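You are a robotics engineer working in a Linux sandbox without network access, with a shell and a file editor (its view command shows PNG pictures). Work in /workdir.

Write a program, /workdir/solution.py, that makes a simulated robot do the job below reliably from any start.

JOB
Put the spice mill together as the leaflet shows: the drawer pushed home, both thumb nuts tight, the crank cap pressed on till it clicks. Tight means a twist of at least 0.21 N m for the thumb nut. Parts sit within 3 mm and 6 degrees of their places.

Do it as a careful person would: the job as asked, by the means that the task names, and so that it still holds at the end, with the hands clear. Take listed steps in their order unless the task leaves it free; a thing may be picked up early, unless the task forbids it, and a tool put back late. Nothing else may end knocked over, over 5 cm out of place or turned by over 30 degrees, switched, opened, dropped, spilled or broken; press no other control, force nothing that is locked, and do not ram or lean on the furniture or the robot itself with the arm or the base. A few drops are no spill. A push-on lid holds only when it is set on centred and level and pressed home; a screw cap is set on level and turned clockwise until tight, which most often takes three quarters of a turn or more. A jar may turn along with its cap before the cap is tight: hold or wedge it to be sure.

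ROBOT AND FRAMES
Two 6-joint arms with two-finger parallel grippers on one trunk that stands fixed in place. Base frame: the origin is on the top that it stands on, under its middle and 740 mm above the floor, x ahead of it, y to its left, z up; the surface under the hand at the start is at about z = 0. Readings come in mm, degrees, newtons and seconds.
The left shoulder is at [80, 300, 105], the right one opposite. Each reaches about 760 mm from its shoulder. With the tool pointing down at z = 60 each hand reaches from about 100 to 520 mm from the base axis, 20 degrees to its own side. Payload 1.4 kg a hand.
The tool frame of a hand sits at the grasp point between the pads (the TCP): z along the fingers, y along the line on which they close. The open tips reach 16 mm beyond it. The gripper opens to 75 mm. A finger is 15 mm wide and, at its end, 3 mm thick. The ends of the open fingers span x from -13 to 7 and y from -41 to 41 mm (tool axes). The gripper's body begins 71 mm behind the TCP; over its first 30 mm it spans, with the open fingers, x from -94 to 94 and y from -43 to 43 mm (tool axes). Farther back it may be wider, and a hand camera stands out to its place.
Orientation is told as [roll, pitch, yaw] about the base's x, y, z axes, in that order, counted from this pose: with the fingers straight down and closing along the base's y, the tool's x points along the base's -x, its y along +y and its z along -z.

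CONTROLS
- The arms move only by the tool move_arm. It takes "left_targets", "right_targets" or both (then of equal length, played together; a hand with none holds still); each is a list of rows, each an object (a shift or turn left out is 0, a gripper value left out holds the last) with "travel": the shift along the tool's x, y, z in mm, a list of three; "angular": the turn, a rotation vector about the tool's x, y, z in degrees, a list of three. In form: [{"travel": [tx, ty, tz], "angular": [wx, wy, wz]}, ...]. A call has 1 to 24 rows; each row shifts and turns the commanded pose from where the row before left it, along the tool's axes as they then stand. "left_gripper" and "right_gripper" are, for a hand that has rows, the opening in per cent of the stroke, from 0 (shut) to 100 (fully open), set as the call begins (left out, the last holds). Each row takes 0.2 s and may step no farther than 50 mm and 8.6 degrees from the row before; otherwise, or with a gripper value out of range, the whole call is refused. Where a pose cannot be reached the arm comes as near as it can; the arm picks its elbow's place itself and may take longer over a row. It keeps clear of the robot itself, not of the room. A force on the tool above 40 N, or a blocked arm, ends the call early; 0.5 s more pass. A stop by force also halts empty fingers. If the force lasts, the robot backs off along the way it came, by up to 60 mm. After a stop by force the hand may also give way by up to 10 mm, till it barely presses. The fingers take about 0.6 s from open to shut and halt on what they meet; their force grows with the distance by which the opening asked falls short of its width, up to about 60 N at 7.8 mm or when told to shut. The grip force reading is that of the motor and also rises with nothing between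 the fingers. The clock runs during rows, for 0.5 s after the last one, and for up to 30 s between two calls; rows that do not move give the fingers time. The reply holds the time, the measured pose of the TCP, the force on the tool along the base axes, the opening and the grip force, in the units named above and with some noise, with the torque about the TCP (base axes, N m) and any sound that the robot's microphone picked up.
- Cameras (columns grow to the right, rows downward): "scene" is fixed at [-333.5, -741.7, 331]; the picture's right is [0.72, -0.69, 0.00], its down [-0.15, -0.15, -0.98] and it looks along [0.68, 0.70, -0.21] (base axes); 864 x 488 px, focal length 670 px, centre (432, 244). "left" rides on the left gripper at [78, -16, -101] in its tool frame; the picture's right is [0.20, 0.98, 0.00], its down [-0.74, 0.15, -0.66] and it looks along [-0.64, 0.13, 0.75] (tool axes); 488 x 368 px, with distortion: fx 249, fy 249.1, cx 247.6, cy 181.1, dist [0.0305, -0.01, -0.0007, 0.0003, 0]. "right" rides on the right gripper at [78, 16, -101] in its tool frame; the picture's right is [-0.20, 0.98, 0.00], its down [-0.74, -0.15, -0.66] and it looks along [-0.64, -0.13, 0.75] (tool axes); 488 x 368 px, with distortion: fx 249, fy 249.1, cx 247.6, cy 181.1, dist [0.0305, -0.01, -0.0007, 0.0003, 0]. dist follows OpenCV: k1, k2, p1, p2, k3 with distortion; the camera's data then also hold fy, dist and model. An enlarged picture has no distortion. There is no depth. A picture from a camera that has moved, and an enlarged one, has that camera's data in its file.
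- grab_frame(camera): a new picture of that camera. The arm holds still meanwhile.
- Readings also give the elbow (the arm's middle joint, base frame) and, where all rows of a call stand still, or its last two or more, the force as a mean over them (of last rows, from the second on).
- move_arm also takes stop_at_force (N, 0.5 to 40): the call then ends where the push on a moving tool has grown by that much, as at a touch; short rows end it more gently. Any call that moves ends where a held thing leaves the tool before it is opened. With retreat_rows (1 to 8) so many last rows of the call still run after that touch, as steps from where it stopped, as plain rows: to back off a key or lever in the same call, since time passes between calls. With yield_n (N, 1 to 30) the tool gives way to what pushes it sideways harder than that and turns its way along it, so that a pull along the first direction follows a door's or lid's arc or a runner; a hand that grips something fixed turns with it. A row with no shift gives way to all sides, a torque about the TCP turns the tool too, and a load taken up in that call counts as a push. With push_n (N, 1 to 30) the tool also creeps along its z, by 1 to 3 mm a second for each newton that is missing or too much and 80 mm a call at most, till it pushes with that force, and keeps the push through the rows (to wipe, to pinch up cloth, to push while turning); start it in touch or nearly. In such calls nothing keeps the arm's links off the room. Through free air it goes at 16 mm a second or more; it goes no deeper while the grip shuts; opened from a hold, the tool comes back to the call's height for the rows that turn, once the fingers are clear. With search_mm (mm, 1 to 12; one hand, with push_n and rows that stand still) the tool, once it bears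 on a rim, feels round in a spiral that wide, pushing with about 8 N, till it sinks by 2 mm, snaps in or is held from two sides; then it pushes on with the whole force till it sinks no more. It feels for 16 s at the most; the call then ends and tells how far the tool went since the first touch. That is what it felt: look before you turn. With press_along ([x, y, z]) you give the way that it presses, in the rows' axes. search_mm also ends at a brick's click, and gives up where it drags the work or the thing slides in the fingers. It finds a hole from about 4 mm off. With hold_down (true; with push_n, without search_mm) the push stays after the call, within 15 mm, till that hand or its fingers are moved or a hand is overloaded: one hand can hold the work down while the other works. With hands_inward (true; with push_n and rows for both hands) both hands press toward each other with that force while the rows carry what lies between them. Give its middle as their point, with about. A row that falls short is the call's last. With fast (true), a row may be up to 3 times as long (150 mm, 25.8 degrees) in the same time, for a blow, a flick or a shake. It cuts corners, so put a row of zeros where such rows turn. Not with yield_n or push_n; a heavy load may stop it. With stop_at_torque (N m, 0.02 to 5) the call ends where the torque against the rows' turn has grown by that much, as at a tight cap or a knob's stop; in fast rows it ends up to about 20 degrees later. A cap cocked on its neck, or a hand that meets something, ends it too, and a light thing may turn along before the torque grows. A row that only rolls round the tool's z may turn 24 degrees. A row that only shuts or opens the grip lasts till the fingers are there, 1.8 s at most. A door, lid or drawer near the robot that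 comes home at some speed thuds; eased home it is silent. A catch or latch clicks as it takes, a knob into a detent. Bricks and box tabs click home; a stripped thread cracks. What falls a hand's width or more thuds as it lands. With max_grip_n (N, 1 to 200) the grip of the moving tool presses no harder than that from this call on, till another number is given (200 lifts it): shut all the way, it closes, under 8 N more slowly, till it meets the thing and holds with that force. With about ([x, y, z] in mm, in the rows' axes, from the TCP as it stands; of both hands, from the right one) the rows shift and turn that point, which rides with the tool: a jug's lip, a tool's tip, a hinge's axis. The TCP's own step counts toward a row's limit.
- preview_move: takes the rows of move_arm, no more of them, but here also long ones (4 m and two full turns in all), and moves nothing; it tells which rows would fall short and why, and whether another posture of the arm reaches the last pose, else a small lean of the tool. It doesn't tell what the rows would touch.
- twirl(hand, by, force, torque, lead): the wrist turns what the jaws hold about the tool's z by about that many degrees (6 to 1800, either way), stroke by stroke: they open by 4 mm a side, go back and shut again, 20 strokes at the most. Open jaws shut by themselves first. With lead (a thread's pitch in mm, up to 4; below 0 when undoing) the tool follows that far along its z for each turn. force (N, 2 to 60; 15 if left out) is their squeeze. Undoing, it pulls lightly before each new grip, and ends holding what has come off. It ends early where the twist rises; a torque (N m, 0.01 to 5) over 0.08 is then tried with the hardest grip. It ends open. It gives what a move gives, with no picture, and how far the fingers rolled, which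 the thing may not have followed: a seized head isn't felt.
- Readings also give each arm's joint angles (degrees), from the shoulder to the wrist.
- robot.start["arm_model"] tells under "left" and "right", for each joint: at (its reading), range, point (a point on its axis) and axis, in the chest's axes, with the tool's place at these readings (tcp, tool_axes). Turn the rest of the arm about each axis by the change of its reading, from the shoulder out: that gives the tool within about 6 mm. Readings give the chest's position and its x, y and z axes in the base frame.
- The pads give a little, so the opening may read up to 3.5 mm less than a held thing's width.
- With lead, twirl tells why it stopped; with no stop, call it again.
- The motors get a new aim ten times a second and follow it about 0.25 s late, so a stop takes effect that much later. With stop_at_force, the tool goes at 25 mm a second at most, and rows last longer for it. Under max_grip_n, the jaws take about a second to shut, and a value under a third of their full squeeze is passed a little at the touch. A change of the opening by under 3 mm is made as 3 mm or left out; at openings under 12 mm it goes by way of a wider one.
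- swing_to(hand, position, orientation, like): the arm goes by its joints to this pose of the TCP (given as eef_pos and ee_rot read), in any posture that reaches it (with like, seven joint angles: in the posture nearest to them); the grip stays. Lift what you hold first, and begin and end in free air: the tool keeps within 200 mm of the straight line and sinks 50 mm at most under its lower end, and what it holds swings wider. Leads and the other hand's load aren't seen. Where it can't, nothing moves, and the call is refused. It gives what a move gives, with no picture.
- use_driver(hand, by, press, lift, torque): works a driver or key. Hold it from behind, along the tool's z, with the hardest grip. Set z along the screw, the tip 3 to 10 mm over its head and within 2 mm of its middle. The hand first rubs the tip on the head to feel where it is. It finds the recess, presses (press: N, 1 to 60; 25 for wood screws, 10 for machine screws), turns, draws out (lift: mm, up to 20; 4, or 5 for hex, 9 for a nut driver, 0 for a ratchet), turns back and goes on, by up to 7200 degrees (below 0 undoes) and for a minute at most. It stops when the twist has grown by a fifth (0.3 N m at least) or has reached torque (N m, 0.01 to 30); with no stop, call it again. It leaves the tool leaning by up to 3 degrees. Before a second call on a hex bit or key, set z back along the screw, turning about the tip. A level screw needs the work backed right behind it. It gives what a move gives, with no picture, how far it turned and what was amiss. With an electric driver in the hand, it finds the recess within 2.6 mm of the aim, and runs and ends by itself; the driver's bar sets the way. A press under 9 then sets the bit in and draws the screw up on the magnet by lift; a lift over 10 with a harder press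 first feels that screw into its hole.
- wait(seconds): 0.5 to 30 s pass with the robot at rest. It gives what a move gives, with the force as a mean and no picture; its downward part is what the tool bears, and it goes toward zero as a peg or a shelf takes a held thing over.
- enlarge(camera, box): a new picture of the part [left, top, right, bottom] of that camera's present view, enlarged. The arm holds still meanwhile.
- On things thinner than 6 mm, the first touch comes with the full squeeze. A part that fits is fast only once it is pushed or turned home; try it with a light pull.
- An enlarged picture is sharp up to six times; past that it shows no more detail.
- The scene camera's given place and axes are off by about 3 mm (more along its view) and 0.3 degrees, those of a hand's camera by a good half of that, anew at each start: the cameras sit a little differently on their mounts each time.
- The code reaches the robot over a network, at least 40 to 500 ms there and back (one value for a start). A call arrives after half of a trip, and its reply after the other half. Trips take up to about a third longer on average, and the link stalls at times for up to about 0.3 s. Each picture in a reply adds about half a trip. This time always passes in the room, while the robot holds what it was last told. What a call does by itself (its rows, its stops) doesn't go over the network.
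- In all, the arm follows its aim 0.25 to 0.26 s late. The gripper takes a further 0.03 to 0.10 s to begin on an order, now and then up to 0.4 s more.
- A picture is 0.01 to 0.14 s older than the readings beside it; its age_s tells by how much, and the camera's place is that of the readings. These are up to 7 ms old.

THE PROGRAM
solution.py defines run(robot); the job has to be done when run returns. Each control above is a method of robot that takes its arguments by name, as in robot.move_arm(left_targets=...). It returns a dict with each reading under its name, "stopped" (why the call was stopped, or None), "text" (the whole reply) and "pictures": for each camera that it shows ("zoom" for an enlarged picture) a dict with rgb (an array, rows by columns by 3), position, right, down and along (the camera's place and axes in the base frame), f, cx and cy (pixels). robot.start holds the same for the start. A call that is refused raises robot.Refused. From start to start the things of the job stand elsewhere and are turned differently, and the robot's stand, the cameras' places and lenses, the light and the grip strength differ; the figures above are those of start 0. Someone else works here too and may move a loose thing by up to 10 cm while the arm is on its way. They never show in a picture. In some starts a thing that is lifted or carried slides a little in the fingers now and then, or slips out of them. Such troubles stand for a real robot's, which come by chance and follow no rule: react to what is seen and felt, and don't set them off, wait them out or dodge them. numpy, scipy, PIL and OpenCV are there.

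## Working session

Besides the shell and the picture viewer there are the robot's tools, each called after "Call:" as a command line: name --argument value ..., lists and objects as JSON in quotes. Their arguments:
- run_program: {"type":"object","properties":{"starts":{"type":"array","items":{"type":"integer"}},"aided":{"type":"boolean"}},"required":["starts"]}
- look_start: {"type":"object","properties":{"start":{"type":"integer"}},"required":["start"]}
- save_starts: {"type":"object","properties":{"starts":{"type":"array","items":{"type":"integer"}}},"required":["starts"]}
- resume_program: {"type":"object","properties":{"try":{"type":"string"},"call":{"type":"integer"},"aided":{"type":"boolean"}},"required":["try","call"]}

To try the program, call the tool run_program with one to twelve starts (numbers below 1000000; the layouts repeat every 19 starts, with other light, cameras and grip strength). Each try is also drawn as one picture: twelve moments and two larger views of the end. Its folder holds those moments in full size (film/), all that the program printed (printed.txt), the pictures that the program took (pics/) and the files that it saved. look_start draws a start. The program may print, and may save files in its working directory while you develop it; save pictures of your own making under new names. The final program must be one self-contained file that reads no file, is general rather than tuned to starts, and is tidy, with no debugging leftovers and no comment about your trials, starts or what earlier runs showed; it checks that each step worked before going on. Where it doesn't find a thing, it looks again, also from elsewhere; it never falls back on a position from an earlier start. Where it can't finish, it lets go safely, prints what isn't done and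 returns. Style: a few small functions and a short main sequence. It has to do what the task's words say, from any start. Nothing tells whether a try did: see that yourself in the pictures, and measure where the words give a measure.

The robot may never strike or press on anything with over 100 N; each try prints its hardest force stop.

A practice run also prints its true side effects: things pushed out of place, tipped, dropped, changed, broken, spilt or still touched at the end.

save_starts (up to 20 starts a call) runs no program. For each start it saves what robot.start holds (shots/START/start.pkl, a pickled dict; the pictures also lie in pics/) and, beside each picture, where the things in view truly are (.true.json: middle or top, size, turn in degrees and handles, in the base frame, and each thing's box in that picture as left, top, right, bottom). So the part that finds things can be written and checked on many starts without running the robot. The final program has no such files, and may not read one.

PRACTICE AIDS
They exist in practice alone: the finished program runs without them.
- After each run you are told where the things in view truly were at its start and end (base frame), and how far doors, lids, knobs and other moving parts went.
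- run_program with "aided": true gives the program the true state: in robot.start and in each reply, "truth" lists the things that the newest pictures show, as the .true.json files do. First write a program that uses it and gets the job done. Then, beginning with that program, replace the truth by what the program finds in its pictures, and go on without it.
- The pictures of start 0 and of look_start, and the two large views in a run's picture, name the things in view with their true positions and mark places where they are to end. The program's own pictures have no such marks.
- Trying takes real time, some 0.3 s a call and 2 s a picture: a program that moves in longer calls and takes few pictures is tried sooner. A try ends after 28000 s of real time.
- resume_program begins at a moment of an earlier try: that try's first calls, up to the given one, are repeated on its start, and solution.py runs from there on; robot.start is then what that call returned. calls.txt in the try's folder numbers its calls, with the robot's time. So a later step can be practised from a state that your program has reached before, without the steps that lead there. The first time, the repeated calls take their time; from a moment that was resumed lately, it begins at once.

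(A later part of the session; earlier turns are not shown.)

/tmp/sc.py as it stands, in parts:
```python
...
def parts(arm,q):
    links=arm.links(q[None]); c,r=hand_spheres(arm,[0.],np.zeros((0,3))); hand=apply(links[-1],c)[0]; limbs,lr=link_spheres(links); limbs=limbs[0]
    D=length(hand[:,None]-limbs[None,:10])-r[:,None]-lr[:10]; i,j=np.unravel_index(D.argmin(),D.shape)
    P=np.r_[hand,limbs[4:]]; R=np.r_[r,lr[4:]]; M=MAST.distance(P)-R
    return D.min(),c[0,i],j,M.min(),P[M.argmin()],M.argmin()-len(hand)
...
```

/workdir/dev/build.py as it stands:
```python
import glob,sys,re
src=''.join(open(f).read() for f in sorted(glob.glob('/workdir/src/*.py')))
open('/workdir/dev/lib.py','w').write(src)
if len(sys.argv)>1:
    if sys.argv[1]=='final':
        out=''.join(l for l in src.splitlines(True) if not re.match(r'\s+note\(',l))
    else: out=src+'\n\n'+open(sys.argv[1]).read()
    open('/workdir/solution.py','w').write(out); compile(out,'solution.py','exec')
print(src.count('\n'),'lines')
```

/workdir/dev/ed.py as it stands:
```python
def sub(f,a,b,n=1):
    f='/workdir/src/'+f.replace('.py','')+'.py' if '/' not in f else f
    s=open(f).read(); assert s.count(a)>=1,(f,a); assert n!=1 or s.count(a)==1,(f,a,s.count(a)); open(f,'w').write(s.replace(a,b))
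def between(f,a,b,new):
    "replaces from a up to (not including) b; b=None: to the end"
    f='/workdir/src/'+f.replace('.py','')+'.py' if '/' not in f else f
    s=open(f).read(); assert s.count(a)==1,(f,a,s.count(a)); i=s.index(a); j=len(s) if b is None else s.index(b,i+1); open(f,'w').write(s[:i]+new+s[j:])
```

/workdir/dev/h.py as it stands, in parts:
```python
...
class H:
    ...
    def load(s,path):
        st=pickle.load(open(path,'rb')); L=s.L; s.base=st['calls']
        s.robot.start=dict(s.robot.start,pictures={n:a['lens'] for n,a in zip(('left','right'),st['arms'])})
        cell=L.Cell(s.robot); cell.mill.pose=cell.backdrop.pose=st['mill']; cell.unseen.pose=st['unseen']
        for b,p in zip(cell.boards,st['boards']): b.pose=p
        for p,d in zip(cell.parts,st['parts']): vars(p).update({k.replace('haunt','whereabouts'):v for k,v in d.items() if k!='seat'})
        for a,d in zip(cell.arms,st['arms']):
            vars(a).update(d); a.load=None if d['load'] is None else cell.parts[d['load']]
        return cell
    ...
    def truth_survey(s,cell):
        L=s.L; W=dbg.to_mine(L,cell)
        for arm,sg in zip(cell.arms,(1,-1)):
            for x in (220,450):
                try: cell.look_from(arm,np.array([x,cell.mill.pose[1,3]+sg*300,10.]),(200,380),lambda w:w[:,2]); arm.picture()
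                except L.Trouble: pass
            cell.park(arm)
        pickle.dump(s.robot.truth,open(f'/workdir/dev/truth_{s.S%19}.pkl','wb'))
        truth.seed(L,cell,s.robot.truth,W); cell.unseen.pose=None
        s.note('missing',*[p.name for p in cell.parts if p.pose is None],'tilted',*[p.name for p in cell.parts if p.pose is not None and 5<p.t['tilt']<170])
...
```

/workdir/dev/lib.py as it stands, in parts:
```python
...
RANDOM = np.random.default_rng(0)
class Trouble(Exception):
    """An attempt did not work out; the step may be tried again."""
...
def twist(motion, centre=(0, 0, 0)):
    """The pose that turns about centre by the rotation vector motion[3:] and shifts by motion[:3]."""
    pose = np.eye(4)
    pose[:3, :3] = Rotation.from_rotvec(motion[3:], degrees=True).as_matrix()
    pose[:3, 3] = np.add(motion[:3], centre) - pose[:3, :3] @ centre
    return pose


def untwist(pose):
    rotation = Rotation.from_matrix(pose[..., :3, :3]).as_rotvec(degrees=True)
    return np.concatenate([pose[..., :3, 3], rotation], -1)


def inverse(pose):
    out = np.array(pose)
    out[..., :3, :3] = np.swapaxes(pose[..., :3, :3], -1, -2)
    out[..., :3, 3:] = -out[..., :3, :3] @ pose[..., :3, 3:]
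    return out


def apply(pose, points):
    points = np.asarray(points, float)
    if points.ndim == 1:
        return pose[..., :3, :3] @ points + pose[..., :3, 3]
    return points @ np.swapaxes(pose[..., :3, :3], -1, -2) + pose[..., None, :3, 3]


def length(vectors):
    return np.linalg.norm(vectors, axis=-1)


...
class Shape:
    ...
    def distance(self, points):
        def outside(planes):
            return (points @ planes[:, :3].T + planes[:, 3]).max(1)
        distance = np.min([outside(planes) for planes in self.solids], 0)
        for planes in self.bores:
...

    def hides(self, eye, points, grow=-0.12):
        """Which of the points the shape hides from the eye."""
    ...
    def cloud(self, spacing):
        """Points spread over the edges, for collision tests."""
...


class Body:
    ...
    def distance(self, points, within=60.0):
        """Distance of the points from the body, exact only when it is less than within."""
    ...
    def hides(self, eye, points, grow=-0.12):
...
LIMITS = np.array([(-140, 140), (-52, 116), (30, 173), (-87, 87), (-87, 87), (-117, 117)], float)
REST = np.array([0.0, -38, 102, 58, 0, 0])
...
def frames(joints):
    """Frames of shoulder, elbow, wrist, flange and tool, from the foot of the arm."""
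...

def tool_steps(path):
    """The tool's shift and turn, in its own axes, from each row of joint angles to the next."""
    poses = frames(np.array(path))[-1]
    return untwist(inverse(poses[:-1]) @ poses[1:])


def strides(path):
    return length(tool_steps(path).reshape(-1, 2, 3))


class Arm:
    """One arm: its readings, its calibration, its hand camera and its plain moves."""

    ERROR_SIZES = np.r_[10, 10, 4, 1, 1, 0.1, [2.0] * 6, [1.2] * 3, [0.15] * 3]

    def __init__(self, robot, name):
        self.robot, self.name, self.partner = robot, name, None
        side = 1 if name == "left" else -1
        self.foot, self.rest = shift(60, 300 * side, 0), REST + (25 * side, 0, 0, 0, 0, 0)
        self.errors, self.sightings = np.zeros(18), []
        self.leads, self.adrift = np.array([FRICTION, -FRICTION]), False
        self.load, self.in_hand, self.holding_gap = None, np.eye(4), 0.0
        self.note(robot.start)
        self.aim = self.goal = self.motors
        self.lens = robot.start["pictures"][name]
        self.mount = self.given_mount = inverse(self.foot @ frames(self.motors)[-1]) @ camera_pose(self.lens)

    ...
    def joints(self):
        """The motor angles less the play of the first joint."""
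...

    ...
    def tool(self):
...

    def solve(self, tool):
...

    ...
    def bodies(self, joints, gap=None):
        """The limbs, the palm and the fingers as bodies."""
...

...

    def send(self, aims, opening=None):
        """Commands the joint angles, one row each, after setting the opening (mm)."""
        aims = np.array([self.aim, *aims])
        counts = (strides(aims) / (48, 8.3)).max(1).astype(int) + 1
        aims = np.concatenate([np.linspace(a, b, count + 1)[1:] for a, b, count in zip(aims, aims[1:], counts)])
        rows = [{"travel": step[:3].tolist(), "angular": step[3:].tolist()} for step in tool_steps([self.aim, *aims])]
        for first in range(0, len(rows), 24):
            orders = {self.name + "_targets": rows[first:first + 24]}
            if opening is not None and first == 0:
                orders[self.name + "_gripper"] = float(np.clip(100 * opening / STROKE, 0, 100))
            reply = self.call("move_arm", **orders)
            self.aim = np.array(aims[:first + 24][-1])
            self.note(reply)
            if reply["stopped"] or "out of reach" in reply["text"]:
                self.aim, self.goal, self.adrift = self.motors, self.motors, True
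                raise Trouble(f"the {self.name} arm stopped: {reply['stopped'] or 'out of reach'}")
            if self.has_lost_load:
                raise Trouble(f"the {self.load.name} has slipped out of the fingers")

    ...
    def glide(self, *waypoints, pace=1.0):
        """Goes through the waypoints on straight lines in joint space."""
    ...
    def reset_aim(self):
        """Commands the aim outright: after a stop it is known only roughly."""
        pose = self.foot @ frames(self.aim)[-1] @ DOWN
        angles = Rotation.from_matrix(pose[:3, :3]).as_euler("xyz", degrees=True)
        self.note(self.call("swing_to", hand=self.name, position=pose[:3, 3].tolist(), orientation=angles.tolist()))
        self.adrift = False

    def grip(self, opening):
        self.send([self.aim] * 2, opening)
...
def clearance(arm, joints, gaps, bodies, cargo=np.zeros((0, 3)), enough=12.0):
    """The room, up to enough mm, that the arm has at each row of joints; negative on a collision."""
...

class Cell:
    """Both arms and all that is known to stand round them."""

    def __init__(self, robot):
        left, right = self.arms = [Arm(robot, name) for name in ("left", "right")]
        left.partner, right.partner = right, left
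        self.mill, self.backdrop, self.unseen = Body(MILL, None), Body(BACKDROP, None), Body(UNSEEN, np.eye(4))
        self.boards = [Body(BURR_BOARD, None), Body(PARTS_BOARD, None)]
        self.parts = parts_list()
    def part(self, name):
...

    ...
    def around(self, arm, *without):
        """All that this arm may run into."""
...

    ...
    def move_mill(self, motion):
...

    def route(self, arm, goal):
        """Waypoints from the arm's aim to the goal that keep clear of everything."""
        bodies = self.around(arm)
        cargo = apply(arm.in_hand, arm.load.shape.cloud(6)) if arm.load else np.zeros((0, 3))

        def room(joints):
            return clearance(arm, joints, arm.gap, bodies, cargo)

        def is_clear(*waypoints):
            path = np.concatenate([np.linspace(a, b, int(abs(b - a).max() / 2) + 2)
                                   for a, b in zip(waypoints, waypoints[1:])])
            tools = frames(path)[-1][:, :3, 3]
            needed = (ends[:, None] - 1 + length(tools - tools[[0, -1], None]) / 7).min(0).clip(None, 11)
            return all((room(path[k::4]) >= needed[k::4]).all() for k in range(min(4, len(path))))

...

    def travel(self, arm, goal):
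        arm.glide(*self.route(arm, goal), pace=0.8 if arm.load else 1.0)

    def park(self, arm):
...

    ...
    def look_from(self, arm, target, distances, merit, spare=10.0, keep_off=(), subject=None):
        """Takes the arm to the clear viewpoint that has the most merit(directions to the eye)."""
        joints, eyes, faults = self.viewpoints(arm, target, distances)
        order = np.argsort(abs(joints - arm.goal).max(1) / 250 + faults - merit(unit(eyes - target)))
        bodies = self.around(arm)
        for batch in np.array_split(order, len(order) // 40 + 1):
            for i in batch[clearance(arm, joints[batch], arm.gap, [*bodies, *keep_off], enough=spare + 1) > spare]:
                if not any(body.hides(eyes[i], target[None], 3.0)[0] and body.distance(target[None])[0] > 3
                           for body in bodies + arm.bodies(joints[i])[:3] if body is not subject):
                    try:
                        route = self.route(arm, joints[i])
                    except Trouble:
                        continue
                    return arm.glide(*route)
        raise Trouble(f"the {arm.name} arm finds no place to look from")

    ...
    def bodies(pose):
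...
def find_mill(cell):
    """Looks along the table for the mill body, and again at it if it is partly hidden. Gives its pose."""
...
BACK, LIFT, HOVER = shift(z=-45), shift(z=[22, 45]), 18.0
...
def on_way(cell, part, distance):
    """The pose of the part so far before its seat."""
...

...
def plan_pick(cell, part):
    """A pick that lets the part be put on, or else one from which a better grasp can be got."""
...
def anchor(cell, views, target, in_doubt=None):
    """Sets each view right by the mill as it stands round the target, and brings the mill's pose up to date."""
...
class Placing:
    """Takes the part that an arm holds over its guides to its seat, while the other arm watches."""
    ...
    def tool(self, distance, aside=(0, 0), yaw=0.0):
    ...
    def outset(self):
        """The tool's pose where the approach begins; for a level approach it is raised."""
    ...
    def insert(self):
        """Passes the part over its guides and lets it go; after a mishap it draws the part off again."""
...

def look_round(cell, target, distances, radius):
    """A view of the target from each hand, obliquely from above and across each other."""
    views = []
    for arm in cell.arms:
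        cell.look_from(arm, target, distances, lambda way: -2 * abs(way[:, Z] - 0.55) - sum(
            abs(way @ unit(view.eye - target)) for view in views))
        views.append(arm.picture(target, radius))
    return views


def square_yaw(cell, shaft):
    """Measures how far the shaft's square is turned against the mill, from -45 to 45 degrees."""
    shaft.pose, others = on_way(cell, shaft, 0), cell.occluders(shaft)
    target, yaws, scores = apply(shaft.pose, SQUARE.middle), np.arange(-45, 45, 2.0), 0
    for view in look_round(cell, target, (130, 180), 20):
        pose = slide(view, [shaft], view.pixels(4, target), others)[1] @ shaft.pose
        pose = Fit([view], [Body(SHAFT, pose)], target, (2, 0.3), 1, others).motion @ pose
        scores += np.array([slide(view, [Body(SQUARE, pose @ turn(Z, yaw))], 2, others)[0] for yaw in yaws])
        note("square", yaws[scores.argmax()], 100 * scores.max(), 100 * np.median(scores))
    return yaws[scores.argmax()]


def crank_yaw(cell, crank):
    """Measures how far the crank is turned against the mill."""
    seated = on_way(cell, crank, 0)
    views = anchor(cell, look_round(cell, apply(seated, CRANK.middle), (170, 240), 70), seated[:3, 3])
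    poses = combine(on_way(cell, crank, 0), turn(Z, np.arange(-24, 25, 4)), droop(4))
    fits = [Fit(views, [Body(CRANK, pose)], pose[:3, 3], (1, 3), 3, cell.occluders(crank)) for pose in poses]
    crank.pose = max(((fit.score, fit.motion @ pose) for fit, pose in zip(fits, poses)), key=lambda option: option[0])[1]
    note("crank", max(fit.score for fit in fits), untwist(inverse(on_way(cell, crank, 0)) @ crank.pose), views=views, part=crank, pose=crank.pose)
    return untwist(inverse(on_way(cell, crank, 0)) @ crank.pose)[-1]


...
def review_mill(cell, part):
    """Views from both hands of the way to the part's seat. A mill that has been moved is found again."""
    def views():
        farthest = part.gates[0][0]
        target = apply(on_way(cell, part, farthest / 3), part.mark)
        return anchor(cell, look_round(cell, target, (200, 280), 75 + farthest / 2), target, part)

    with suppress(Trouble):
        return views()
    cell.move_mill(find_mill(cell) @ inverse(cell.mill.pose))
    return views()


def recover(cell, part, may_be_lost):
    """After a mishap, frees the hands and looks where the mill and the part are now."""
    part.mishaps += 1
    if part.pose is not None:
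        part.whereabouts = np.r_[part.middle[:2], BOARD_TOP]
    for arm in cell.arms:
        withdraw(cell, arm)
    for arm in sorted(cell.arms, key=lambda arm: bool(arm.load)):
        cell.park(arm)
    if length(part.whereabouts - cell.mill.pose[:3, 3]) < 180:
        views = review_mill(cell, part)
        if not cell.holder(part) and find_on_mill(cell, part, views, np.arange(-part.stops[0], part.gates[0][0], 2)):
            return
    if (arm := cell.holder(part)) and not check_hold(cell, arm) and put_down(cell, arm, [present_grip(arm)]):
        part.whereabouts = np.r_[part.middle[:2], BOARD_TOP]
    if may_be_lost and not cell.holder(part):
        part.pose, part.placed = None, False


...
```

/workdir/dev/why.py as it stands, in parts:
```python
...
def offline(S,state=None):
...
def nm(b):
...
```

```bash
cd /workdir; cat > /tmp/e4.py <<'EOF'
import sys; sys.path.insert(0,'/workdir/dev')
from ed import *
between('40_arm','def tool_steps(path):','class Arm:','''def strides(path):
    """How far the tool shifts and turns from each row of joint angles to the next."""
    poses = frames(np.array(path))[-1]
    return length(untwist(inverse(poses[:-1]) @ poses[1:]).reshape(-1, 2, 3))


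''')
sub('40_arm','''        self.aim = self.goal = self.motors
''','''        self.aim = self.goal = self.motors
        self.commanded = frames(self.aim)[-1]
''')
between('40_arm','    def send(','            if opening is not None and first','''    def row(self, tool):
        """The row that takes the commanded pose to this one, rounded as the robot rounds it, so that nothing drifts."""
        step = untwist(inverse(self.commanded) @ tool)
        travel, angular = step[:3].round(1), step[3:].round(2)
        self.commanded = self.commanded @ twist(np.r_[travel, angular])
        return {"travel": travel.tolist(), "angular": angular.tolist()}

    def send(self, aims, opening=None):
        """Commands the joint angles, one row each, after setting the opening (mm)."""
        aims = np.array([self.aim, *aims])
        counts = (strides(aims) / (48, 8.3)).max(1).astype(int) + 1
        aims = np.concatenate([np.linspace(a, b, count + 1)[1:] for a, b, count in zip(aims, aims[1:], counts)])
        for first in range(0, len(aims), 24):
            orders = {self.name + "_targets": [self.row(tool) for tool in frames(aims[first:first + 24])[-1]]}
''')
sub('40_arm','''self.motors, self.motors, True
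''','''self.motors, self.motors, True
                self.commanded = frames(self.aim)[-1]
''')
sub('40_arm','''        self.adrift = False

''','''        self.commanded, self.adrift = frames(self.aim)[-1], False

''')
sub('/workdir/dev/h.py',"vars(a).update(d); a.load","vars(a).update(d); a.commanded=d.get('commanded',L.frames(a.aim)[-1]); a.load")
EOF
python3 /tmp/e4.py; python3 dev/build.py; cat dev/why.py | head -40; grep -E "^(5[1-6][0-9]) " runs/049_start22/texts.txt | sed -E 's/\| chest.*axes: \[\[[^|]*\]\]//; s/\| (left|right)_(elbow|ft_torque|force|finger|joint|ee_rot|mean)[^|]*//g' | cut -c1-150 | head -40
```

```text
1974 lines
import sys,time,pickle; sys.path.insert(0,'/workdir/dev')
from lib import *; import lib as L, truth, dbg
np.set_printoptions(linewidth=200)
def offline(S,state=None):
    class R: start=pickle.load(open(f'/workdir/shots/{S%19}/start.pkl','rb'))
    cell=Cell(R); cell.unseen.pose=None
    if state is None:
        cell.mill.pose=cell.backdrop.pose=shift(*dbg.MILLXY[S%19]); truth.seed(L,cell,truth.shots(S%19))
        for a in cell.arms: a.aim=a.goal=a.motors=a.rest; a.gap=0
    else:
        st=pickle.load(open(state,'rb')); cell.mill.pose=cell.backdrop.pose=st['mill']
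        for b,p in zip(cell.boards,st['boards']): b.pose=p
        for p,d in zip(cell.parts,st['parts']): p.pose,p.placed=d['pose'],d['placed']
        for a,d in zip(cell.arms,st['arms']): vars(a).update(d); a.load=None if d['load'] is None else cell.parts[d['load']]
    return cell
def nm(b):
    if b is None: return 'self'
    return getattr(b,'name',None) or ([k for k,v in vars(L).items() if v is b.shape]+['otherarm'])[0]
def explain(arm,st,bodies):
    alive=np.all([leeway(arm.solve(t))>2 for t,_ in st],0); print(' ',arm.name,'ik',[int((leeway(arm.solve(t))>2).sum()) for t,_ in st],alive.sum(),'of',len(alive))
    for k,(t,g) in enumerate(st):
        bad={}
        for b in [None]+bodies:
            r=clearance(arm,arm.solve(t[alive]),g[alive],[b] if b else [])
            if (r<=0).sum()>bad.get('self',0): bad[nm(b)]=int((r<=0).sum())
        alive[alive]=clearance(arm,arm.solve(t[alive]),g[alive],bodies)>0
        print('    ',k,bad,alive.sum())
    return alive
def why_place(cell,arm,p,sel=slice(None),drop=0):
    way=[combine(pose,p.spins,p.grasps[sel]) for pose in way_in(cell,p,drop)]; w=np.tile(p.widths[sel],len(p.spins))
    return explain(arm,[(way[-1],opened(w)-4),*((t,w) for t in way),(way[-1]@BACK,opened(w)-4)],cell.when_alone(arm,p))
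def why_pick(cell,arm,p,sel=slice(None)):
    t=combine(p.pose,p.spins,p.grasps[sel]); w=np.tile(p.widths[sel],len(p.spins))
    return explain(arm,[(t,opened(w)+2),(t,w+4),(t@shift(z=-20),opened(w)+4),(t@BACK,opened(w)+10)],cell.when_alone(arm))
510 move_arm {} clock: 1286.9 | left_eef_pos: [267.8, 398.3, 314.9] | right_eef_pos: [266.8, -398.7, 309.5] | right joints allow a turn about the tool
511 swing_to {'hand': 'right', 'position': [264.6074662720305, -398.98841368947757, 306.66450493402766], 'orientation': [0.447576225451455, -57.644034
512 move_arm {} clock: 1296.3 | left_eef_pos: [353.4, 113.9, 245.0] | right_eef_pos: [265.9, -398.8, 309.3] | left joints allow a turn about the tool'
513 grab_frame {'camera': 'left'} taken
514 move_arm {} clock: 1318.3 | left_eef_pos: [268.4, 397.2, 316.3] | right_eef_pos: [265.7, -398.6, 308.8] | left joints allow a turn about the tool'
515 move_arm {} clock: 1323.2 | left_eef_pos: [268.3, 397.3, 316.2] | right_eef_pos: [375.2, -214.0, 268.1] | right joints allow a turn about the tool
516 grab_frame {'camera': 'right'} taken
517 move_arm {} clock: 1333.9 | left_eef_pos: [268.2, 397.5, 315.9] | right_eef_pos: [268.4, -399.2, 310.4] | right joints allow a turn about the tool
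518 move_arm {} clock: 1338.5 | left_eef_pos: [313.4, 248.1, 256.8] | right_eef_pos: [267.7, -400.1, 310.6] | left joints allow a turn about the tool'
519 grab_frame {'camera': 'left'} taken
520 move_arm {} clock: 1343.6 | left_eef_pos: [267.8, 398.1, 317.8] | right_eef_pos: [267.6, -400.1, 310.4] | left joints allow a turn about the tool'
521 move_arm {} clock: 1347.4 | left_eef_pos: [267.4, 398.6, 319.0] | right_eef_pos: [258.0, -98.2, 263.4] | right joints allow a turn about the tool'
522 grab_frame {'camera': 'right'} taken
523 move_arm {} clock: 1362.7 | left_eef_pos: [267.6, 398.7, 319.7] | right_eef_pos: [268.7, -399.1, 310.6] | right joints allow a turn about the tool
524 move_arm {} clock: 1367.0 | left_eef_pos: [304.7, 182.6, 251.5] | right_eef_pos: [268.5, -399.3, 310.4] | left joints allow a turn about the tool'
525 grab_frame {'camera': 'left'} taken
526 move_arm {} clock: 1383.4 | left_eef_pos: [267.7, 398.1, 313.7] | right_eef_pos: [268.5, -399.7, 310.0] | left joints allow a turn about the tool'
527 move_arm {} clock: 1388.7 | left_eef_pos: [267.6, 398.6, 314.0] | right_eef_pos: [440.9, -123.5, 304.1] | right joints allow a turn about the tool
528 grab_frame {'camera': 'right'} taken
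529 move_arm {} clock: 1400.2 | left_eef_pos: [267.5, 398.9, 313.9] | right_eef_pos: [267.8, -397.6, 310.7] | right joints allow a turn about the tool
530 move_arm {} clock: 1408.8 | left_eef_pos: [314.4, 130.3, 252.0] | right_eef_pos: [267.5, -398.2, 310.4] | left joints allow a turn about the tool'
531 grab_frame {'camera': 'left'} taken
532 move_arm {} clock: 1429.7 | left_eef_pos: [267.4, 399.4, 316.1] | right_eef_pos: [267.4, -398.6, 309.7] | left joints allow a turn about the tool'
533 move_arm {} clock: 1433.0 | left_eef_pos: [267.0, 399.7, 316.2] | right_eef_pos: [292.7, -197.8, 305.0] | right joints allow a turn about the tool
534 grab_frame {'camera': 'right'} taken
535 move_arm {} clock: 1436.7 | left_eef_pos: [267.1, 399.7, 316.1] | right_eef_pos: [269.7, -399.3, 309.6] | right joints allow a turn about the tool
536 move_arm {} clock: 1441.5 | left_eef_pos: [297.6, 268.4, 227.1] | right_eef_pos: [269.6, -399.4, 309.3] | left joints allow a turn about the tool'
537 grab_frame {'camera': 'left'} taken
538 move_arm {} clock: 1446.8 | left_eef_pos: [271.2, 393.1, 313.4] | right_eef_pos: [269.6, -399.4, 309.1] | left joints allow a turn about the tool'
539 move_arm {} clock: 1452.2 | left_eef_pos: [271.3, 392.8, 313.9] | right_eef_pos: [315.9, -194.5, 253.0] | right joints allow a turn about the tool
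540 grab_frame {'camera': 'right'} taken
541 move_arm {} clock: 1463.2 | left_eef_pos: [271.2, 392.6, 314.9] | right_eef_pos: [269.5, -399.4, 308.3] | right joints allow a turn about the tool
542 move_arm {} clock: 1472.1 | left_eef_pos: [354.8, 126.9, 227.8] | right_eef_pos: [268.9, -399.4, 309.5] | left joints allow a turn about the tool'
543 grab_frame {'camera': 'left'} taken
544 move_arm {} clock: 1483.1 | left_eef_pos: [270.8, 396.7, 316.2] | right_eef_pos: [269.0, -399.8, 310.3] | left joints allow a turn about the tool'
545 move_arm {} clock: 1492.0 | left_eef_pos: [362.2, 114.0, 267.7] | right_eef_pos: [268.8, -399.9, 310.9] | left joints allow a turn about the tool'
546 grab_frame {'camera': 'left'} taken
547 move_arm {} clock: 1509.7 | left_eef_pos: [269.0, 397.6, 317.5] | right_eef_pos: [268.6, -400.0, 311.7] | left joints allow a turn about the tool'
548 move_arm {} clock: 1518.3 | left_eef_pos: [305.1, 104.6, 271.2] | right_eef_pos: [268.6, -400.1, 312.1] | left joints allow a turn about the tool'
549 grab_frame {'camera': 'left'} taken
```

```bash
cd /workdir; sed -i 's/opened(w)-4/opened(w,10)/g; s/opened(w)/opened(w,p.slack)/g' dev/why.py; cat > /tmp/r1.py <<'EOF'
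import sys; sys.path.insert(0,'/workdir/dev')
from why import *
L.note=lambda *a,**k:None
np.set_printoptions(precision=1,suppress=True)
cell=offline(22,'/workdir/runs/049_start22/state_s0.pkl')
for a in cell.arms: a.aim=a.goal=a.motors=a.rest
p=cell.parts[0]; pick=plan_pick(cell,p); a=pick.arm; p.pose=pick.tool@inverse(pick.grasp)
a.aim=a.goal=a.motors=a.solve(LIFT[-1]@pick.tool); a.load=p; a.in_hand=inverse(pick.grasp); a.gap=pick.width-1.5
P=Placing(cell,a); goal=a.solve(P.outset); print(a.name,a.goal,goal,P.outset[:3,3])
cargo=apply(a.in_hand,p.shape.cloud(6))
for q in (a.goal,goal,a.rest): print({nm(b):round(clearance(a,q[None],a.gap,[b] if b else [],cargo,40)[0]) for b in [None]+cell.around(a)})
for k in range(4):
    t=time.time()
    try: print(np.array(cell.route(a,goal)),time.time()-t)
    except Trouble as e: print(e,time.time()-t)
path=np.linspace(a.goal,goal,30)
for b in [None]+cell.around(a):
    r=clearance(a,path,a.gap,[b] if b else [],cargo)
    if r.min()<11: print(nm(b),r.round().astype(int))
EOF
python3 /tmp/r1.py
```

```text
left [ 12.2  -0.3 114.3  73.6 -29.8 -94.6] [-72.4  16.5 100.1  57.1  28.1  72. ] [196.7 -45.6  62.7]
{'self': 40, 'MILL': 40, 'BURR_BOARD': 33, 'PARTS_BOARD': 40, 'bush': 40, 'shaft': 40, 'burr': 40, 'hopper': 22, 'pillar': 40, 'bridge': 40, 'nut': 40, 'spacer': 40, 'ring': 40, 'crank': 40, 'cap': 40, 'BACKDROP': 40, 'STAND': 40, 'otherarm': 40, 'PALM': 40}
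{'self': 29, 'MILL': 12, 'BURR_BOARD': 29, 'PARTS_BOARD': 29, 'bush': 29, 'shaft': 29, 'burr': 29, 'hopper': 29, 'pillar': 29, 'bridge': 29, 'nut': 29, 'spacer': 29, 'ring': 29, 'crank': 29, 'cap': 29, 'BACKDROP': 29, 'STAND': 8, 'otherarm': 29, 'PALM': 29}
{'self': 40, 'MILL': 40, 'BURR_BOARD': 40, 'PARTS_BOARD': 40, 'bush': 40, 'shaft': 40, 'burr': 40, 'hopper': 40, 'pillar': 40, 'bridge': 40, 'nut': 40, 'spacer': 40, 'ring': 40, 'crank': 40, 'cap': 40, 'BACKDROP': 40, 'STAND': 40, 'otherarm': 40, 'PALM': 40}
the left arm finds no clear way 4.651126146316528
the left arm finds no clear way 4.9883949756622314
the left arm finds no clear way 4.922384738922119
the left arm finds no clear way 5.214500188827515
self [ 12  12  12  12  12  12  12   8   4   0  -3  -6  -8  -9 -10 -10 -11 -12 -11 -10  -9  -7  -4  -1   3   8  12  12  12  12]
MILL [ 12  12  12  12  12  12  12   8   4   0  -3  -6  -8  -9 -10 -10 -11 -12 -11 -10  -9  -7  -4 -18 -20 -15 -11  -6   0  12]
BURR_BOARD [ 12  12  12  12  12   7   1  -4  -8  -9  -3  -6  -8  -9 -10 -10 -11 -12 -11 -10  -9  -7  -4  -1   3   8  12  12  12  12]
PARTS_BOARD [ 12  12  12  12  12  12  12   8   4   0  -3  -6  -8  -9 -10 -10 -11 -12 -11 -10  -9  -7  -4  -1   3   8  12  12  12  12]
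bush [ 12  12  12  12  12  12  12   8   4   0  -3  -6  -8  -9 -10 -10 -11 -12 -11 -10  -9  -7  -4  -1   3   8  12  12  12  12]
shaft [ 12  12  12  12  12  12  12   8   4   0  -3  -6  -8  -9 -10 -10 -11 -12 -11 -10  -9  -7  -4  -1   3   8  12  12  12  12]
burr [ 12  12  12  12  12  12  12   8   4   0  -3  -6  -8  -9 -10 -10 -11 -12 -11 -10  -9  -7  -4  -1   3   8  12  12  12  12]
hopper [ 12  12  11   5  -1  -5  -6  -5  -5  -5  -3  -6  -8  -9 -10 -10 -11 -12 -11 -10  -9  -7  -4  -1   3   8  12  12  12  12]
pillar [ 12  12  12  12  12  12  12   8   4   0  -3  -6  -8  -9 -10 -10 -11 -12 -11 -10  -9  -7  -4  -1   3   8  12  12  12  12]
pillar [ 12  12  12  12  12  12  12   8   4   0  -3  -6  -8  -9 -10 -10 -11 -12 -11 -10  -9  -7  -4  -1   3   8  12  12  12  12]
bridge [ 12  12  12  12  12  12  12   8   4   0  -3  -6  -8  -9 -10 -10 -11 -12 -11 -10  -9  -7  -4  -1   3   8  12  12  12  12]
nut [ 12  12  12  12  12  12  12   8   4   0  -3  -6  -8  -9 -10 -10 -11 -12 -11 -10  -9  -7  -4  -1   3   8  12  12  12  12]
nut [ 12  12  12  12  12  12  12   8   4   0  -3  -6  -8  -9 -10 -10 -11 -12 -11 -10  -9  -7  -4  -1   3   8  12  12  12  12]
spacer [ 12  12  12  12  12  12  12   8   4   0  -3  -6  -8  -9 -10 -10 -11 -12 -11 -10  -9  -7  -4  -1   3   8  12  12  12  12]
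ring [ 12  12  12  12  12  12  12   8   4   0  -3  -6  -8  -9 -10 -10 -11 -12 -11 -10  -9  -7  -4  -1   3   8  12  12  12  12]
crank [ 12  12  12  12  12  12  12   8   4   0  -3  -6  -8  -9 -10 -10 -11 -12 -11 -10  -9  -7  -4  -1   3   8  12  12  12  12]
cap [ 12  12  12  12  12  12  12   8   4   0  -3  -6  -8  -9 -10 -10 -11 -12 -11 -10  -9  -7  -4  -1   3   8  12  12  12  12]
BACKDROP [ 12  12  12  12  12  12  12   8   4   0  -3  -6  -8  -9 -10 -10 -11 -12 -11 -10  -9  -7  -4  -1   3   8  12  12  12  12]
STAND [ 12  12  12  12  12  12  12   8   4   0  -3  -6  -8  -9 -10 -10 -11 -12 -11 -10  -9  -7  -4  -1   3   8  12  12   9   8]
otherarm [ 12  12  12  12  12  12  12   8   4   0  -3  -6  -8  -9 -10 -10 -11 -12 -11 -10  -9  -7  -4  -1   3   8  12  12  12  12]
otherarm [ 12  12  12  12  12  12  12   8   4   0  -3  -6  -8  -9 -10 -10 -11 -12 -11 -10  -9  -7  -4  -1   3   8  12  12  12  12]
otherarm [ 12  12  12  12  12  12  12   8   4   0  -3  -6  -8  -9 -10 -10 -11 -12 -11 -10  -9  -7  -4  -1   3   8  12  12  12  12]
otherarm [ 12  12  12  12  12  12  12   8   4   0  -3  -6  -8  -9 -10 -10 -11 -12 -11 -10  -9  -7  -4  -1   3   8  12  12  12  12]
otherarm [ 12  12  12  12  12  12  12   8   4   0  -3  -6  -8  -9 -10 -10 -11 -12 -11 -10  -9  -7  -4  -1   3   8  12  12  12  12]
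PALM [ 12  12  12  12  12  12  12   8   4   0  -3  -6  -8  -9 -10 -10 -11 -12 -11 -10  -9  -7  -4  -1   3   8  12  12  12  12]
otherarm [ 12  12  12  12  12  12  12   8   4   0  -3  -6  -8  -9 -10 -10 -11 -12 -11 -10  -9  -7  -4  -1   3   8  12  12  12  12]
otherarm [ 12  12  12  12  12  12  12   8   4   0  -3  -6  -8  -9 -10 -10 -11 -12 -11 -10  -9  -7  -4  -1   3   8  12  12  12  12]
```

```bash
cd /workdir; cat > /tmp/e5.py <<'EOF'
import sys; sys.path.insert(0,'/workdir/dev')
from ed import *
between('50_cell','        def is_clear(*waypoints):','    def travel(','''        def is_clear(margin, *waypoints):
            path = np.concatenate([np.linspace(a, b, int(abs(b - a).max() / 2) + 2)
                                   for a, b in zip(waypoints, waypoints[1:])])
            tools = frames(path)[-1][:, :3, 3]
            needed = (ends[:, None] - 1 + length(tools - tools[[0, -1], None]) / 7).min(0).clip(None, margin)
            return all((room(path[k::4]) >= needed[k::4]).all() for k in range(min(4, len(path))))

        start = arm.goal.clip(*LIMITS.T)
        ends = room(np.array([start, goal])).clip(None, 5)
        for margin in margins:
            for waypoints in detours(start, goal, lambda vias: room(vias) > margin):
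                if is_clear(margin, start, *waypoints, goal):
                    return [*waypoints, goal]
        raise Trouble(f"the {arm.name} arm finds no clear way")

''')
sub('50_cell','def route(self, arm, goal):','def route(self, arm, goal, margins=(11, 7, 4, 2)):')
sub('50_cell','that keep clear of everything."""','that keep clear of everything by one of the margins."""')
sub('50_cell','class Cell:','''def detours(start, goal, is_free):
    """Lists of waypoints to try between two rows of joint angles, the plainest first."""
    yield []
    mix = RANDOM.random((300, 1))
    vias = start * mix + goal * (1 - mix) + RANDOM.normal(size=(300, 6)) * 14 - (0, 14, 6, 0, 0, 0)
    vias = vias[is_free(vias)]
    vias = vias[np.argsort(abs(vias - start).max(1) + abs(vias - goal).max(1))]
    up, down = (end - (0, 12, 4, 4, 0, 0) for end in (start, goal))
    tucked = [np.r_[end[0], REST[1:4], end[4:]] for end in (start, goal)]
    yield from [*([via] for via in vias[:30:2]), [up, down], tucked, [up, *tucked, down]]
    yield from [*([up, via, down] for via in vias[:30]), *([via] for via in vias[30::3])]


class Cell:''')
sub('50_cell','route = self.route(arm, joints[i])','route = self.route(arm, joints[i], margins=[min(spare, 11) - len(failed)])')
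between('50_cell','        bodies = self.around(arm)\n        for batch','        raise Trouble(f"the {arm.name} arm finds no place','''        bodies, margin = self.around(arm), 11
        for batch in np.array_split(order, len(order) // 40 + 1):
            for i in batch[clearance(arm, joints[batch], arm.gap, [*bodies, *keep_off], enough=spare + 1) > spare]:
                if not any(body.hides(eyes[i], target[None], 3.0)[0] and body.distance(target[None])[0] > 5
                           for body in bodies + arm.bodies(joints[i])[:3] if body is not subject):
                    try:
                        route = self.route(arm, joints[i], [margin])
                    except Trouble:
                        margin -= 1
                        break
                    return arm.glide(*route)
            if margin < 2:
                break
''')
between('90_main','    def views():','def recover(','''    farthest = part.gates[0][0]
    for attempt in range(2):
        target = apply(on_way(cell, part, farthest / 3), part.mark)
        views = look_round(cell, target, (200, 300), 75 + farthest / 2, part)
        with suppress(Trouble):
            return anchor(cell, views, target, part)
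        cell.move_mill(find_mill(cell) @ inverse(cell.mill.pose))
        cell.park(cell.arms[1])
    raise Trouble("the mill cannot be made out")


''')
sub('90_main','for attempt in range(2):','for _ in range(2):')
sub('85_finish','def look_round(cell, target, distances, radius):','def look_round(cell, target, distances, radius, subject):')
sub('85_finish','''for view in views))
        views.append''','''for view in views), subject=subject)
        views.append''')
sub('85_finish','(130, 180), 20)','(130, 180), 20, shaft)')
sub('85_finish','(170, 240), 70)','(170, 240), 70, crank)')
EOF
python3 /tmp/e5.py; python3 dev/build.py; python3 /tmp/r1.py | sed -n 5,14p; sed -n '/saved s13/,$p' runs/049_start29/notes.txt | grep -v "slides\|anchor\| mill " | cut -c1-130 | sed -n '20,200p'
```

```text
1982 lines
[[ 12.2 -38.  102.   58.  -29.8 -94.6]
 [-72.4 -38.  102.   58.   28.1  72. ]
 [-72.4  16.5 100.1  57.1  28.1  72. ]] 5.970014572143555
[[ 12.2 -38.  102.   58.  -29.8 -94.6]
 [-72.4 -38.  102.   58.   28.1  72. ]
 [-72.4  16.5 100.1  57.1  28.1  72. ]] 6.568884611129761
[[ 12.2 -38.  102.   58.  -29.8 -94.6]
 [-72.4 -38.  102.   58.   28.1  72. ]
 [-72.4  16.5 100.1  57.1  28.1  72. ]] 6.771211385726929
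[[-74.  -16.8  60.7  43.3  -1.7  52.7]
684 result spacer [68.3 63.6] [ 0.1 0.8 0.1 -0.1 -0. -0. ] T [1 0 0] 0/0
684 == saved s14 cpu 227 real 2176 clock 1599.20
684 pick ring right 22.91 [ 0.4 -0.6 -0.7] -0.74
689 fit ring 1 [62.3] [ 1.6 -1.1 1.7 -0.2 -0.  0. ] T [ 3 -6  1] 0/0
691 fit ring 1 [58.1] [ 0.6 -0.1 -0.4 -0. -0.2 0. ] T [ 3 -6  1] 0/0
695 at grasp [-5.4 -2.6 -3.4 0.1 -1.3 -0.1] [ 7.4 -0. 16.9]
696 gripped 23.80 34.00 0.10 [-10.  -4.3 -4.  0.3 -2.4 -0.2]
696 TROUBLE ring the ring is not between the fingers 
701 look 0 [ 260. -580.  12.] [-2.8 3.6 8.9]
703 look 1 [ 260. -600.  12.] [1.5 2.5 9.6]
704 match ring 4.90 0.60 4 1.00 -0.54 [ 148. -594.   5.3] 0.77
706 confirm ring 2 0.58 2.03 -2.71 [ 149.3 -594.5  7.2] 0.00
706 pick ring right 22.80 [ 0.2 -0.7 -0.7] -0.67
709 fit ring 1 [63.7] [ 1.2 -1.9 1.1 -0.1 0.  0. ] T [ 3 -6  1] 0/0
711 fit ring 1 [58.] [ 0.6 -0.7 -0.2 -0.1 -0.2 -0. ] T [ 4 -7  0] 0/0
713 at grasp [ 0.6 -0.1 -0.5 0.  0.1 -0.2] [ 6.9 0. 17.4]
714 gripped 32.80 34.00 46.30 [-0.5 -0.5 -1.4 -0. -0.1 -0.1]
716 fit ring 1 [63.3] [ 0.6 -0.4 0.5 0. -0.1 0.1] T [ 5 -6  2] 0/0
716 place 7.54 0
719 fit ring 1 [58.2] [ 0.2 -0.  0.  0.2 -0.9 0. ] T [-2  0  1] 1/0
719 place 7.54 0
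724 fit ring 1 [69.5 74.1] [-0.9 0.3 0.3 -0.5 0.4 0.1] T [0 0 0] 1/1
724 guide shaft 0.43 [ 0.  0.1 0.7 -0.4 0.1 0. ]
724 miss [6.2 2.4 3.7] [0.3 0.9] [-0.4 0.5 -0.2]
728 lined [ 1.7 -0.2 1.2]
729 hop 0 25 [ 1.9 -0.6 -5. ] [0.7 1.5 1.6]
730 hop 0 15 [ 0.7 1.5 -1. ] [0.1 0.3 3.4]
731 hop 1 15 [ 0.7 0.2 -1.1] [0.4 0.1 2.3]
732 hop 2 15 [ 1.1  0.3 -11.3] [-1.9 1.2 0.1]
733 seated [ 0.5 0.7 -0.3] [1.2 0.5 3.1]
737 result ring [67.7 65.7] [ 0.7 0.8 0.1 -0.3 -0.2 0. ] T [1 0 0] 0/0
737 == saved s15 cpu 243 real 2321 clock 1701.60
741 square -41.00 58.77 45.19
741 square -43.00 123.61 88.65
741 pick shaft right 4.01 [ 0.7 0.2 -0.7] -0.74
746 fit shaft 1 [54.1] [ 0.5 -0.1 1.4 0.2 0.1 -0. ] T [ 1 -1  1] 0/0
748 fit shaft 1 [57.6] [-0.5 -0.  0. -0.1 -0.1 -0. ] T [ 0 -1  1] 0/0
749 at grasp [ 0.1 -0.6 -0.2 0.2 0. -0.1] [95.1 0. 95.8]
750 gripped 6.40 6.50 51.10 [ 0.2 -0. -0.2 0.1 0.1 -0.2]
758 square -1.00 65.91 44.65
758 square -1.00 130.05 86.48
758 == saved s16 cpu 250 real 2380 clock 1772.40
758 pick crank right 13.46 [ 0.8 -0.3 -0.6] -0.81
763 fit crank 1 [58.8] [ 2.4 -1.6 0.6 -0.3 -0.1 0.2] T [ 4 -4  1] 0/0
765 fit crank 1 [60.5] [ 0.1 0.4 -0.7 -0.1 0.1 -0.3] T [ 4 -3  0] 0/0
766 at grasp [-0.1 0.4 0.1 -0.2 0. -0.1] [36.1 65.1 4.8]
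767 gripped 22.40 23.40 45.00 [-2.5 1.2 0.8 0.1 -0.4 -0.4]
769 fit crank 1 [57.2] [ 1.1 -0.4 0.8 0.1 -0.9 1.5] T [ 4 -2  1] 1/1
769 place 7.54 0
771 fit crank 1 [65.6] [ 1.1 -0.1 0.1 0.  1.2 -0.2] T [ 3 -3  1] 1/1
771 place 7.54 0
776 fit crank 1 [51.8 55.5] [-1.8 0.4 0.1 -0.6 -1.4 -1.2] T [ 0 -1  0] 1/0
776 guide shaft 0.46 [-0.  0.  0.3 -0.2 0.  0. ]
776 miss [1. 1.9 5.8] [0.1 0.4] [-0.3 -0.9 -0.9]
780 lined [ 0.4 -0.1 2.6]
781 hop 0 16 [ 4.  3.2 -0.1] [0.1 0.7 1.6]
782 hop 1 16 [ 2.8 3.7 -0.2] [0.6 0.9 2.7]
783 hop 2 16 [ 0.2 1.5 -8.9] [ 0.7 -0.1 0.4]
784 hop 0 6 [ 0.4 2.1 -0.2] [-0.5 -0.2 3.6]
785 hop 1 6 [ 0.7 1.1 -6.4] [0.1 0. 1. ]
786 seated [ 0.7 -0. -0.5] [0.2 0.5 2.2]
790 result crank [51.4 57.3] [ 0.3 0.4 -1.1 -1.5 -1.1 -1.6] T [0 0 0] 10/10
790 == saved s17 cpu 263 real 2462 clock 1815.80
790 pick cap right 22.15 [ 0.5 -0.5 -0.7] -0.74
795 fit cap 1 [52.4] [ 2.1 -0.4 -0.  0.2 -0.1 -0.1] T [ 3 -1 -1] 0/0
797 fit cap 1 [57.4] [ 0.4 -0.4 -0.6 -0.4 -0.  0. ] T [ 3 -1 -1] 0/0
800 at grasp [-0.6 -0.2 0.1 -0.1 -0. -0.1] [ 8.9 -0. 18.2]
801 gripped 18.80 20.00 44.30 [-1. -0.2 0.1 -0.1 -0. -0.1]
803 fit cap 1 [63.5] [-0.3 0.8 0.9 0.2 -0.1 0. ] T [3 1 1] 0/0
803 place 6.19 4
805 fit cap 1 [57.4] [ 1.  0.8 -0.2 -0.2 -0.2 0. ] T [-3  0  1] 1/0
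805 place 6.42 4
810 fit cap 1 [57.1 76.2] [ 0.9 1.6 -0.7 -0.7 -0.1 -0. ] T [0 0 0] 1/0
810 guide crank 0.51 [-0.3 0.6 -0.9 -1.6 -1.2 -1.6]
810 miss [ 6.2 -0.4 6. ] [-0.5 1.1] [-1.1 0. -2.2]
814 lined [-1.3 -0.  2. ]
815 hop 0 8 [4.5 2.1 0.3] [ 0.1 -0.9 3.3]
816 hop 1 8 [ 1.6 2.1 -1.4] [ 1.3 -0.6 2.1]
817 hop 2 8 [ 1.2 0.2 -5.5] [0.2 0.3 2.5]
818 seated [0.8 0.4 2.4] [-2.4 1.4 -1.2]
822 result cap [65.3 37.7] [ 0.3 -0.5 -1.9 1.1 -0.6 -0. ] T [ 1 -1  0] 1/4
822 == saved s18 cpu 273 real 2544 clock 1882.10
822 pick cap right 37.90 [ 0.4 -0. -0.9] -0.41
827 fit cap 1 [49.7] [-1.9 -3.1 1.1 0.3 0.1 0. ] T [-1 -3  1] 0/4
829 fit cap 2 [54.] [ 0.4 0.9 0.  4.9 -0.2 -0. ] T [-1 -2  1] 5/4
831 at grasp [-0.3 -0.3 0.3 -0.1 -0.1 0.2] [ 4.1 0. 17.4]
832 gripped 18.80 20.00 45.70 [ 0.1 0.1 -1.2 0.1 0.  0.3]
833 press 6 -0.02 [-0.6 -0.6 5.3] [ 2.7 0.1 0.2 0.3 0.6 -0.2] 
834 press 9 -1.85 [0. 0. 7.3] [ 3.4 -1.6 1.7 0.4 0.8 -0.1] , 1.0]]
heard: snap
839 result cap [ 0. 51.3] [-0.8 -1.2 -3.3 -0.2 -0.2 -0. ] T [ 2 -1  0] 0/1
839 == saved s19 cpu 279 real 2582 clock 1917.40
844 crank 0.53 [-0.3 -0.2 -0.  4.6 -1.3 -2.5]
844 pick crank left 7.51 [-0. -0.9 -0.5] -0.88
848 fit crank 1 [69.4] [ 1.4 -0.2 -0.6 0.3 -0.2 -0. ] T [ 3  0 -1] 5/5
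850 fit crank 5 [43.] [ 0.1 -0.  0.6 -0.1 0.1 0.2] T [3 0 0] 5/5
852 at grasp [ 0.7 0.1 0.3 -0.  0.1 -0.2] [ 8.9 0. 14.8]
853 gripped 21.30 22.00 48.20 [ 1.8 -0.8 2.3 -0.  0.1 -0. ]
860 crank 0.57 [-0.9 -0.2 0.3 4. -0.8 -1.1]
860 == saved s20 cpu 293 real 2630 clock 1986.20
863 == saved end cpu 293 real 2637 clock 2002.30
```

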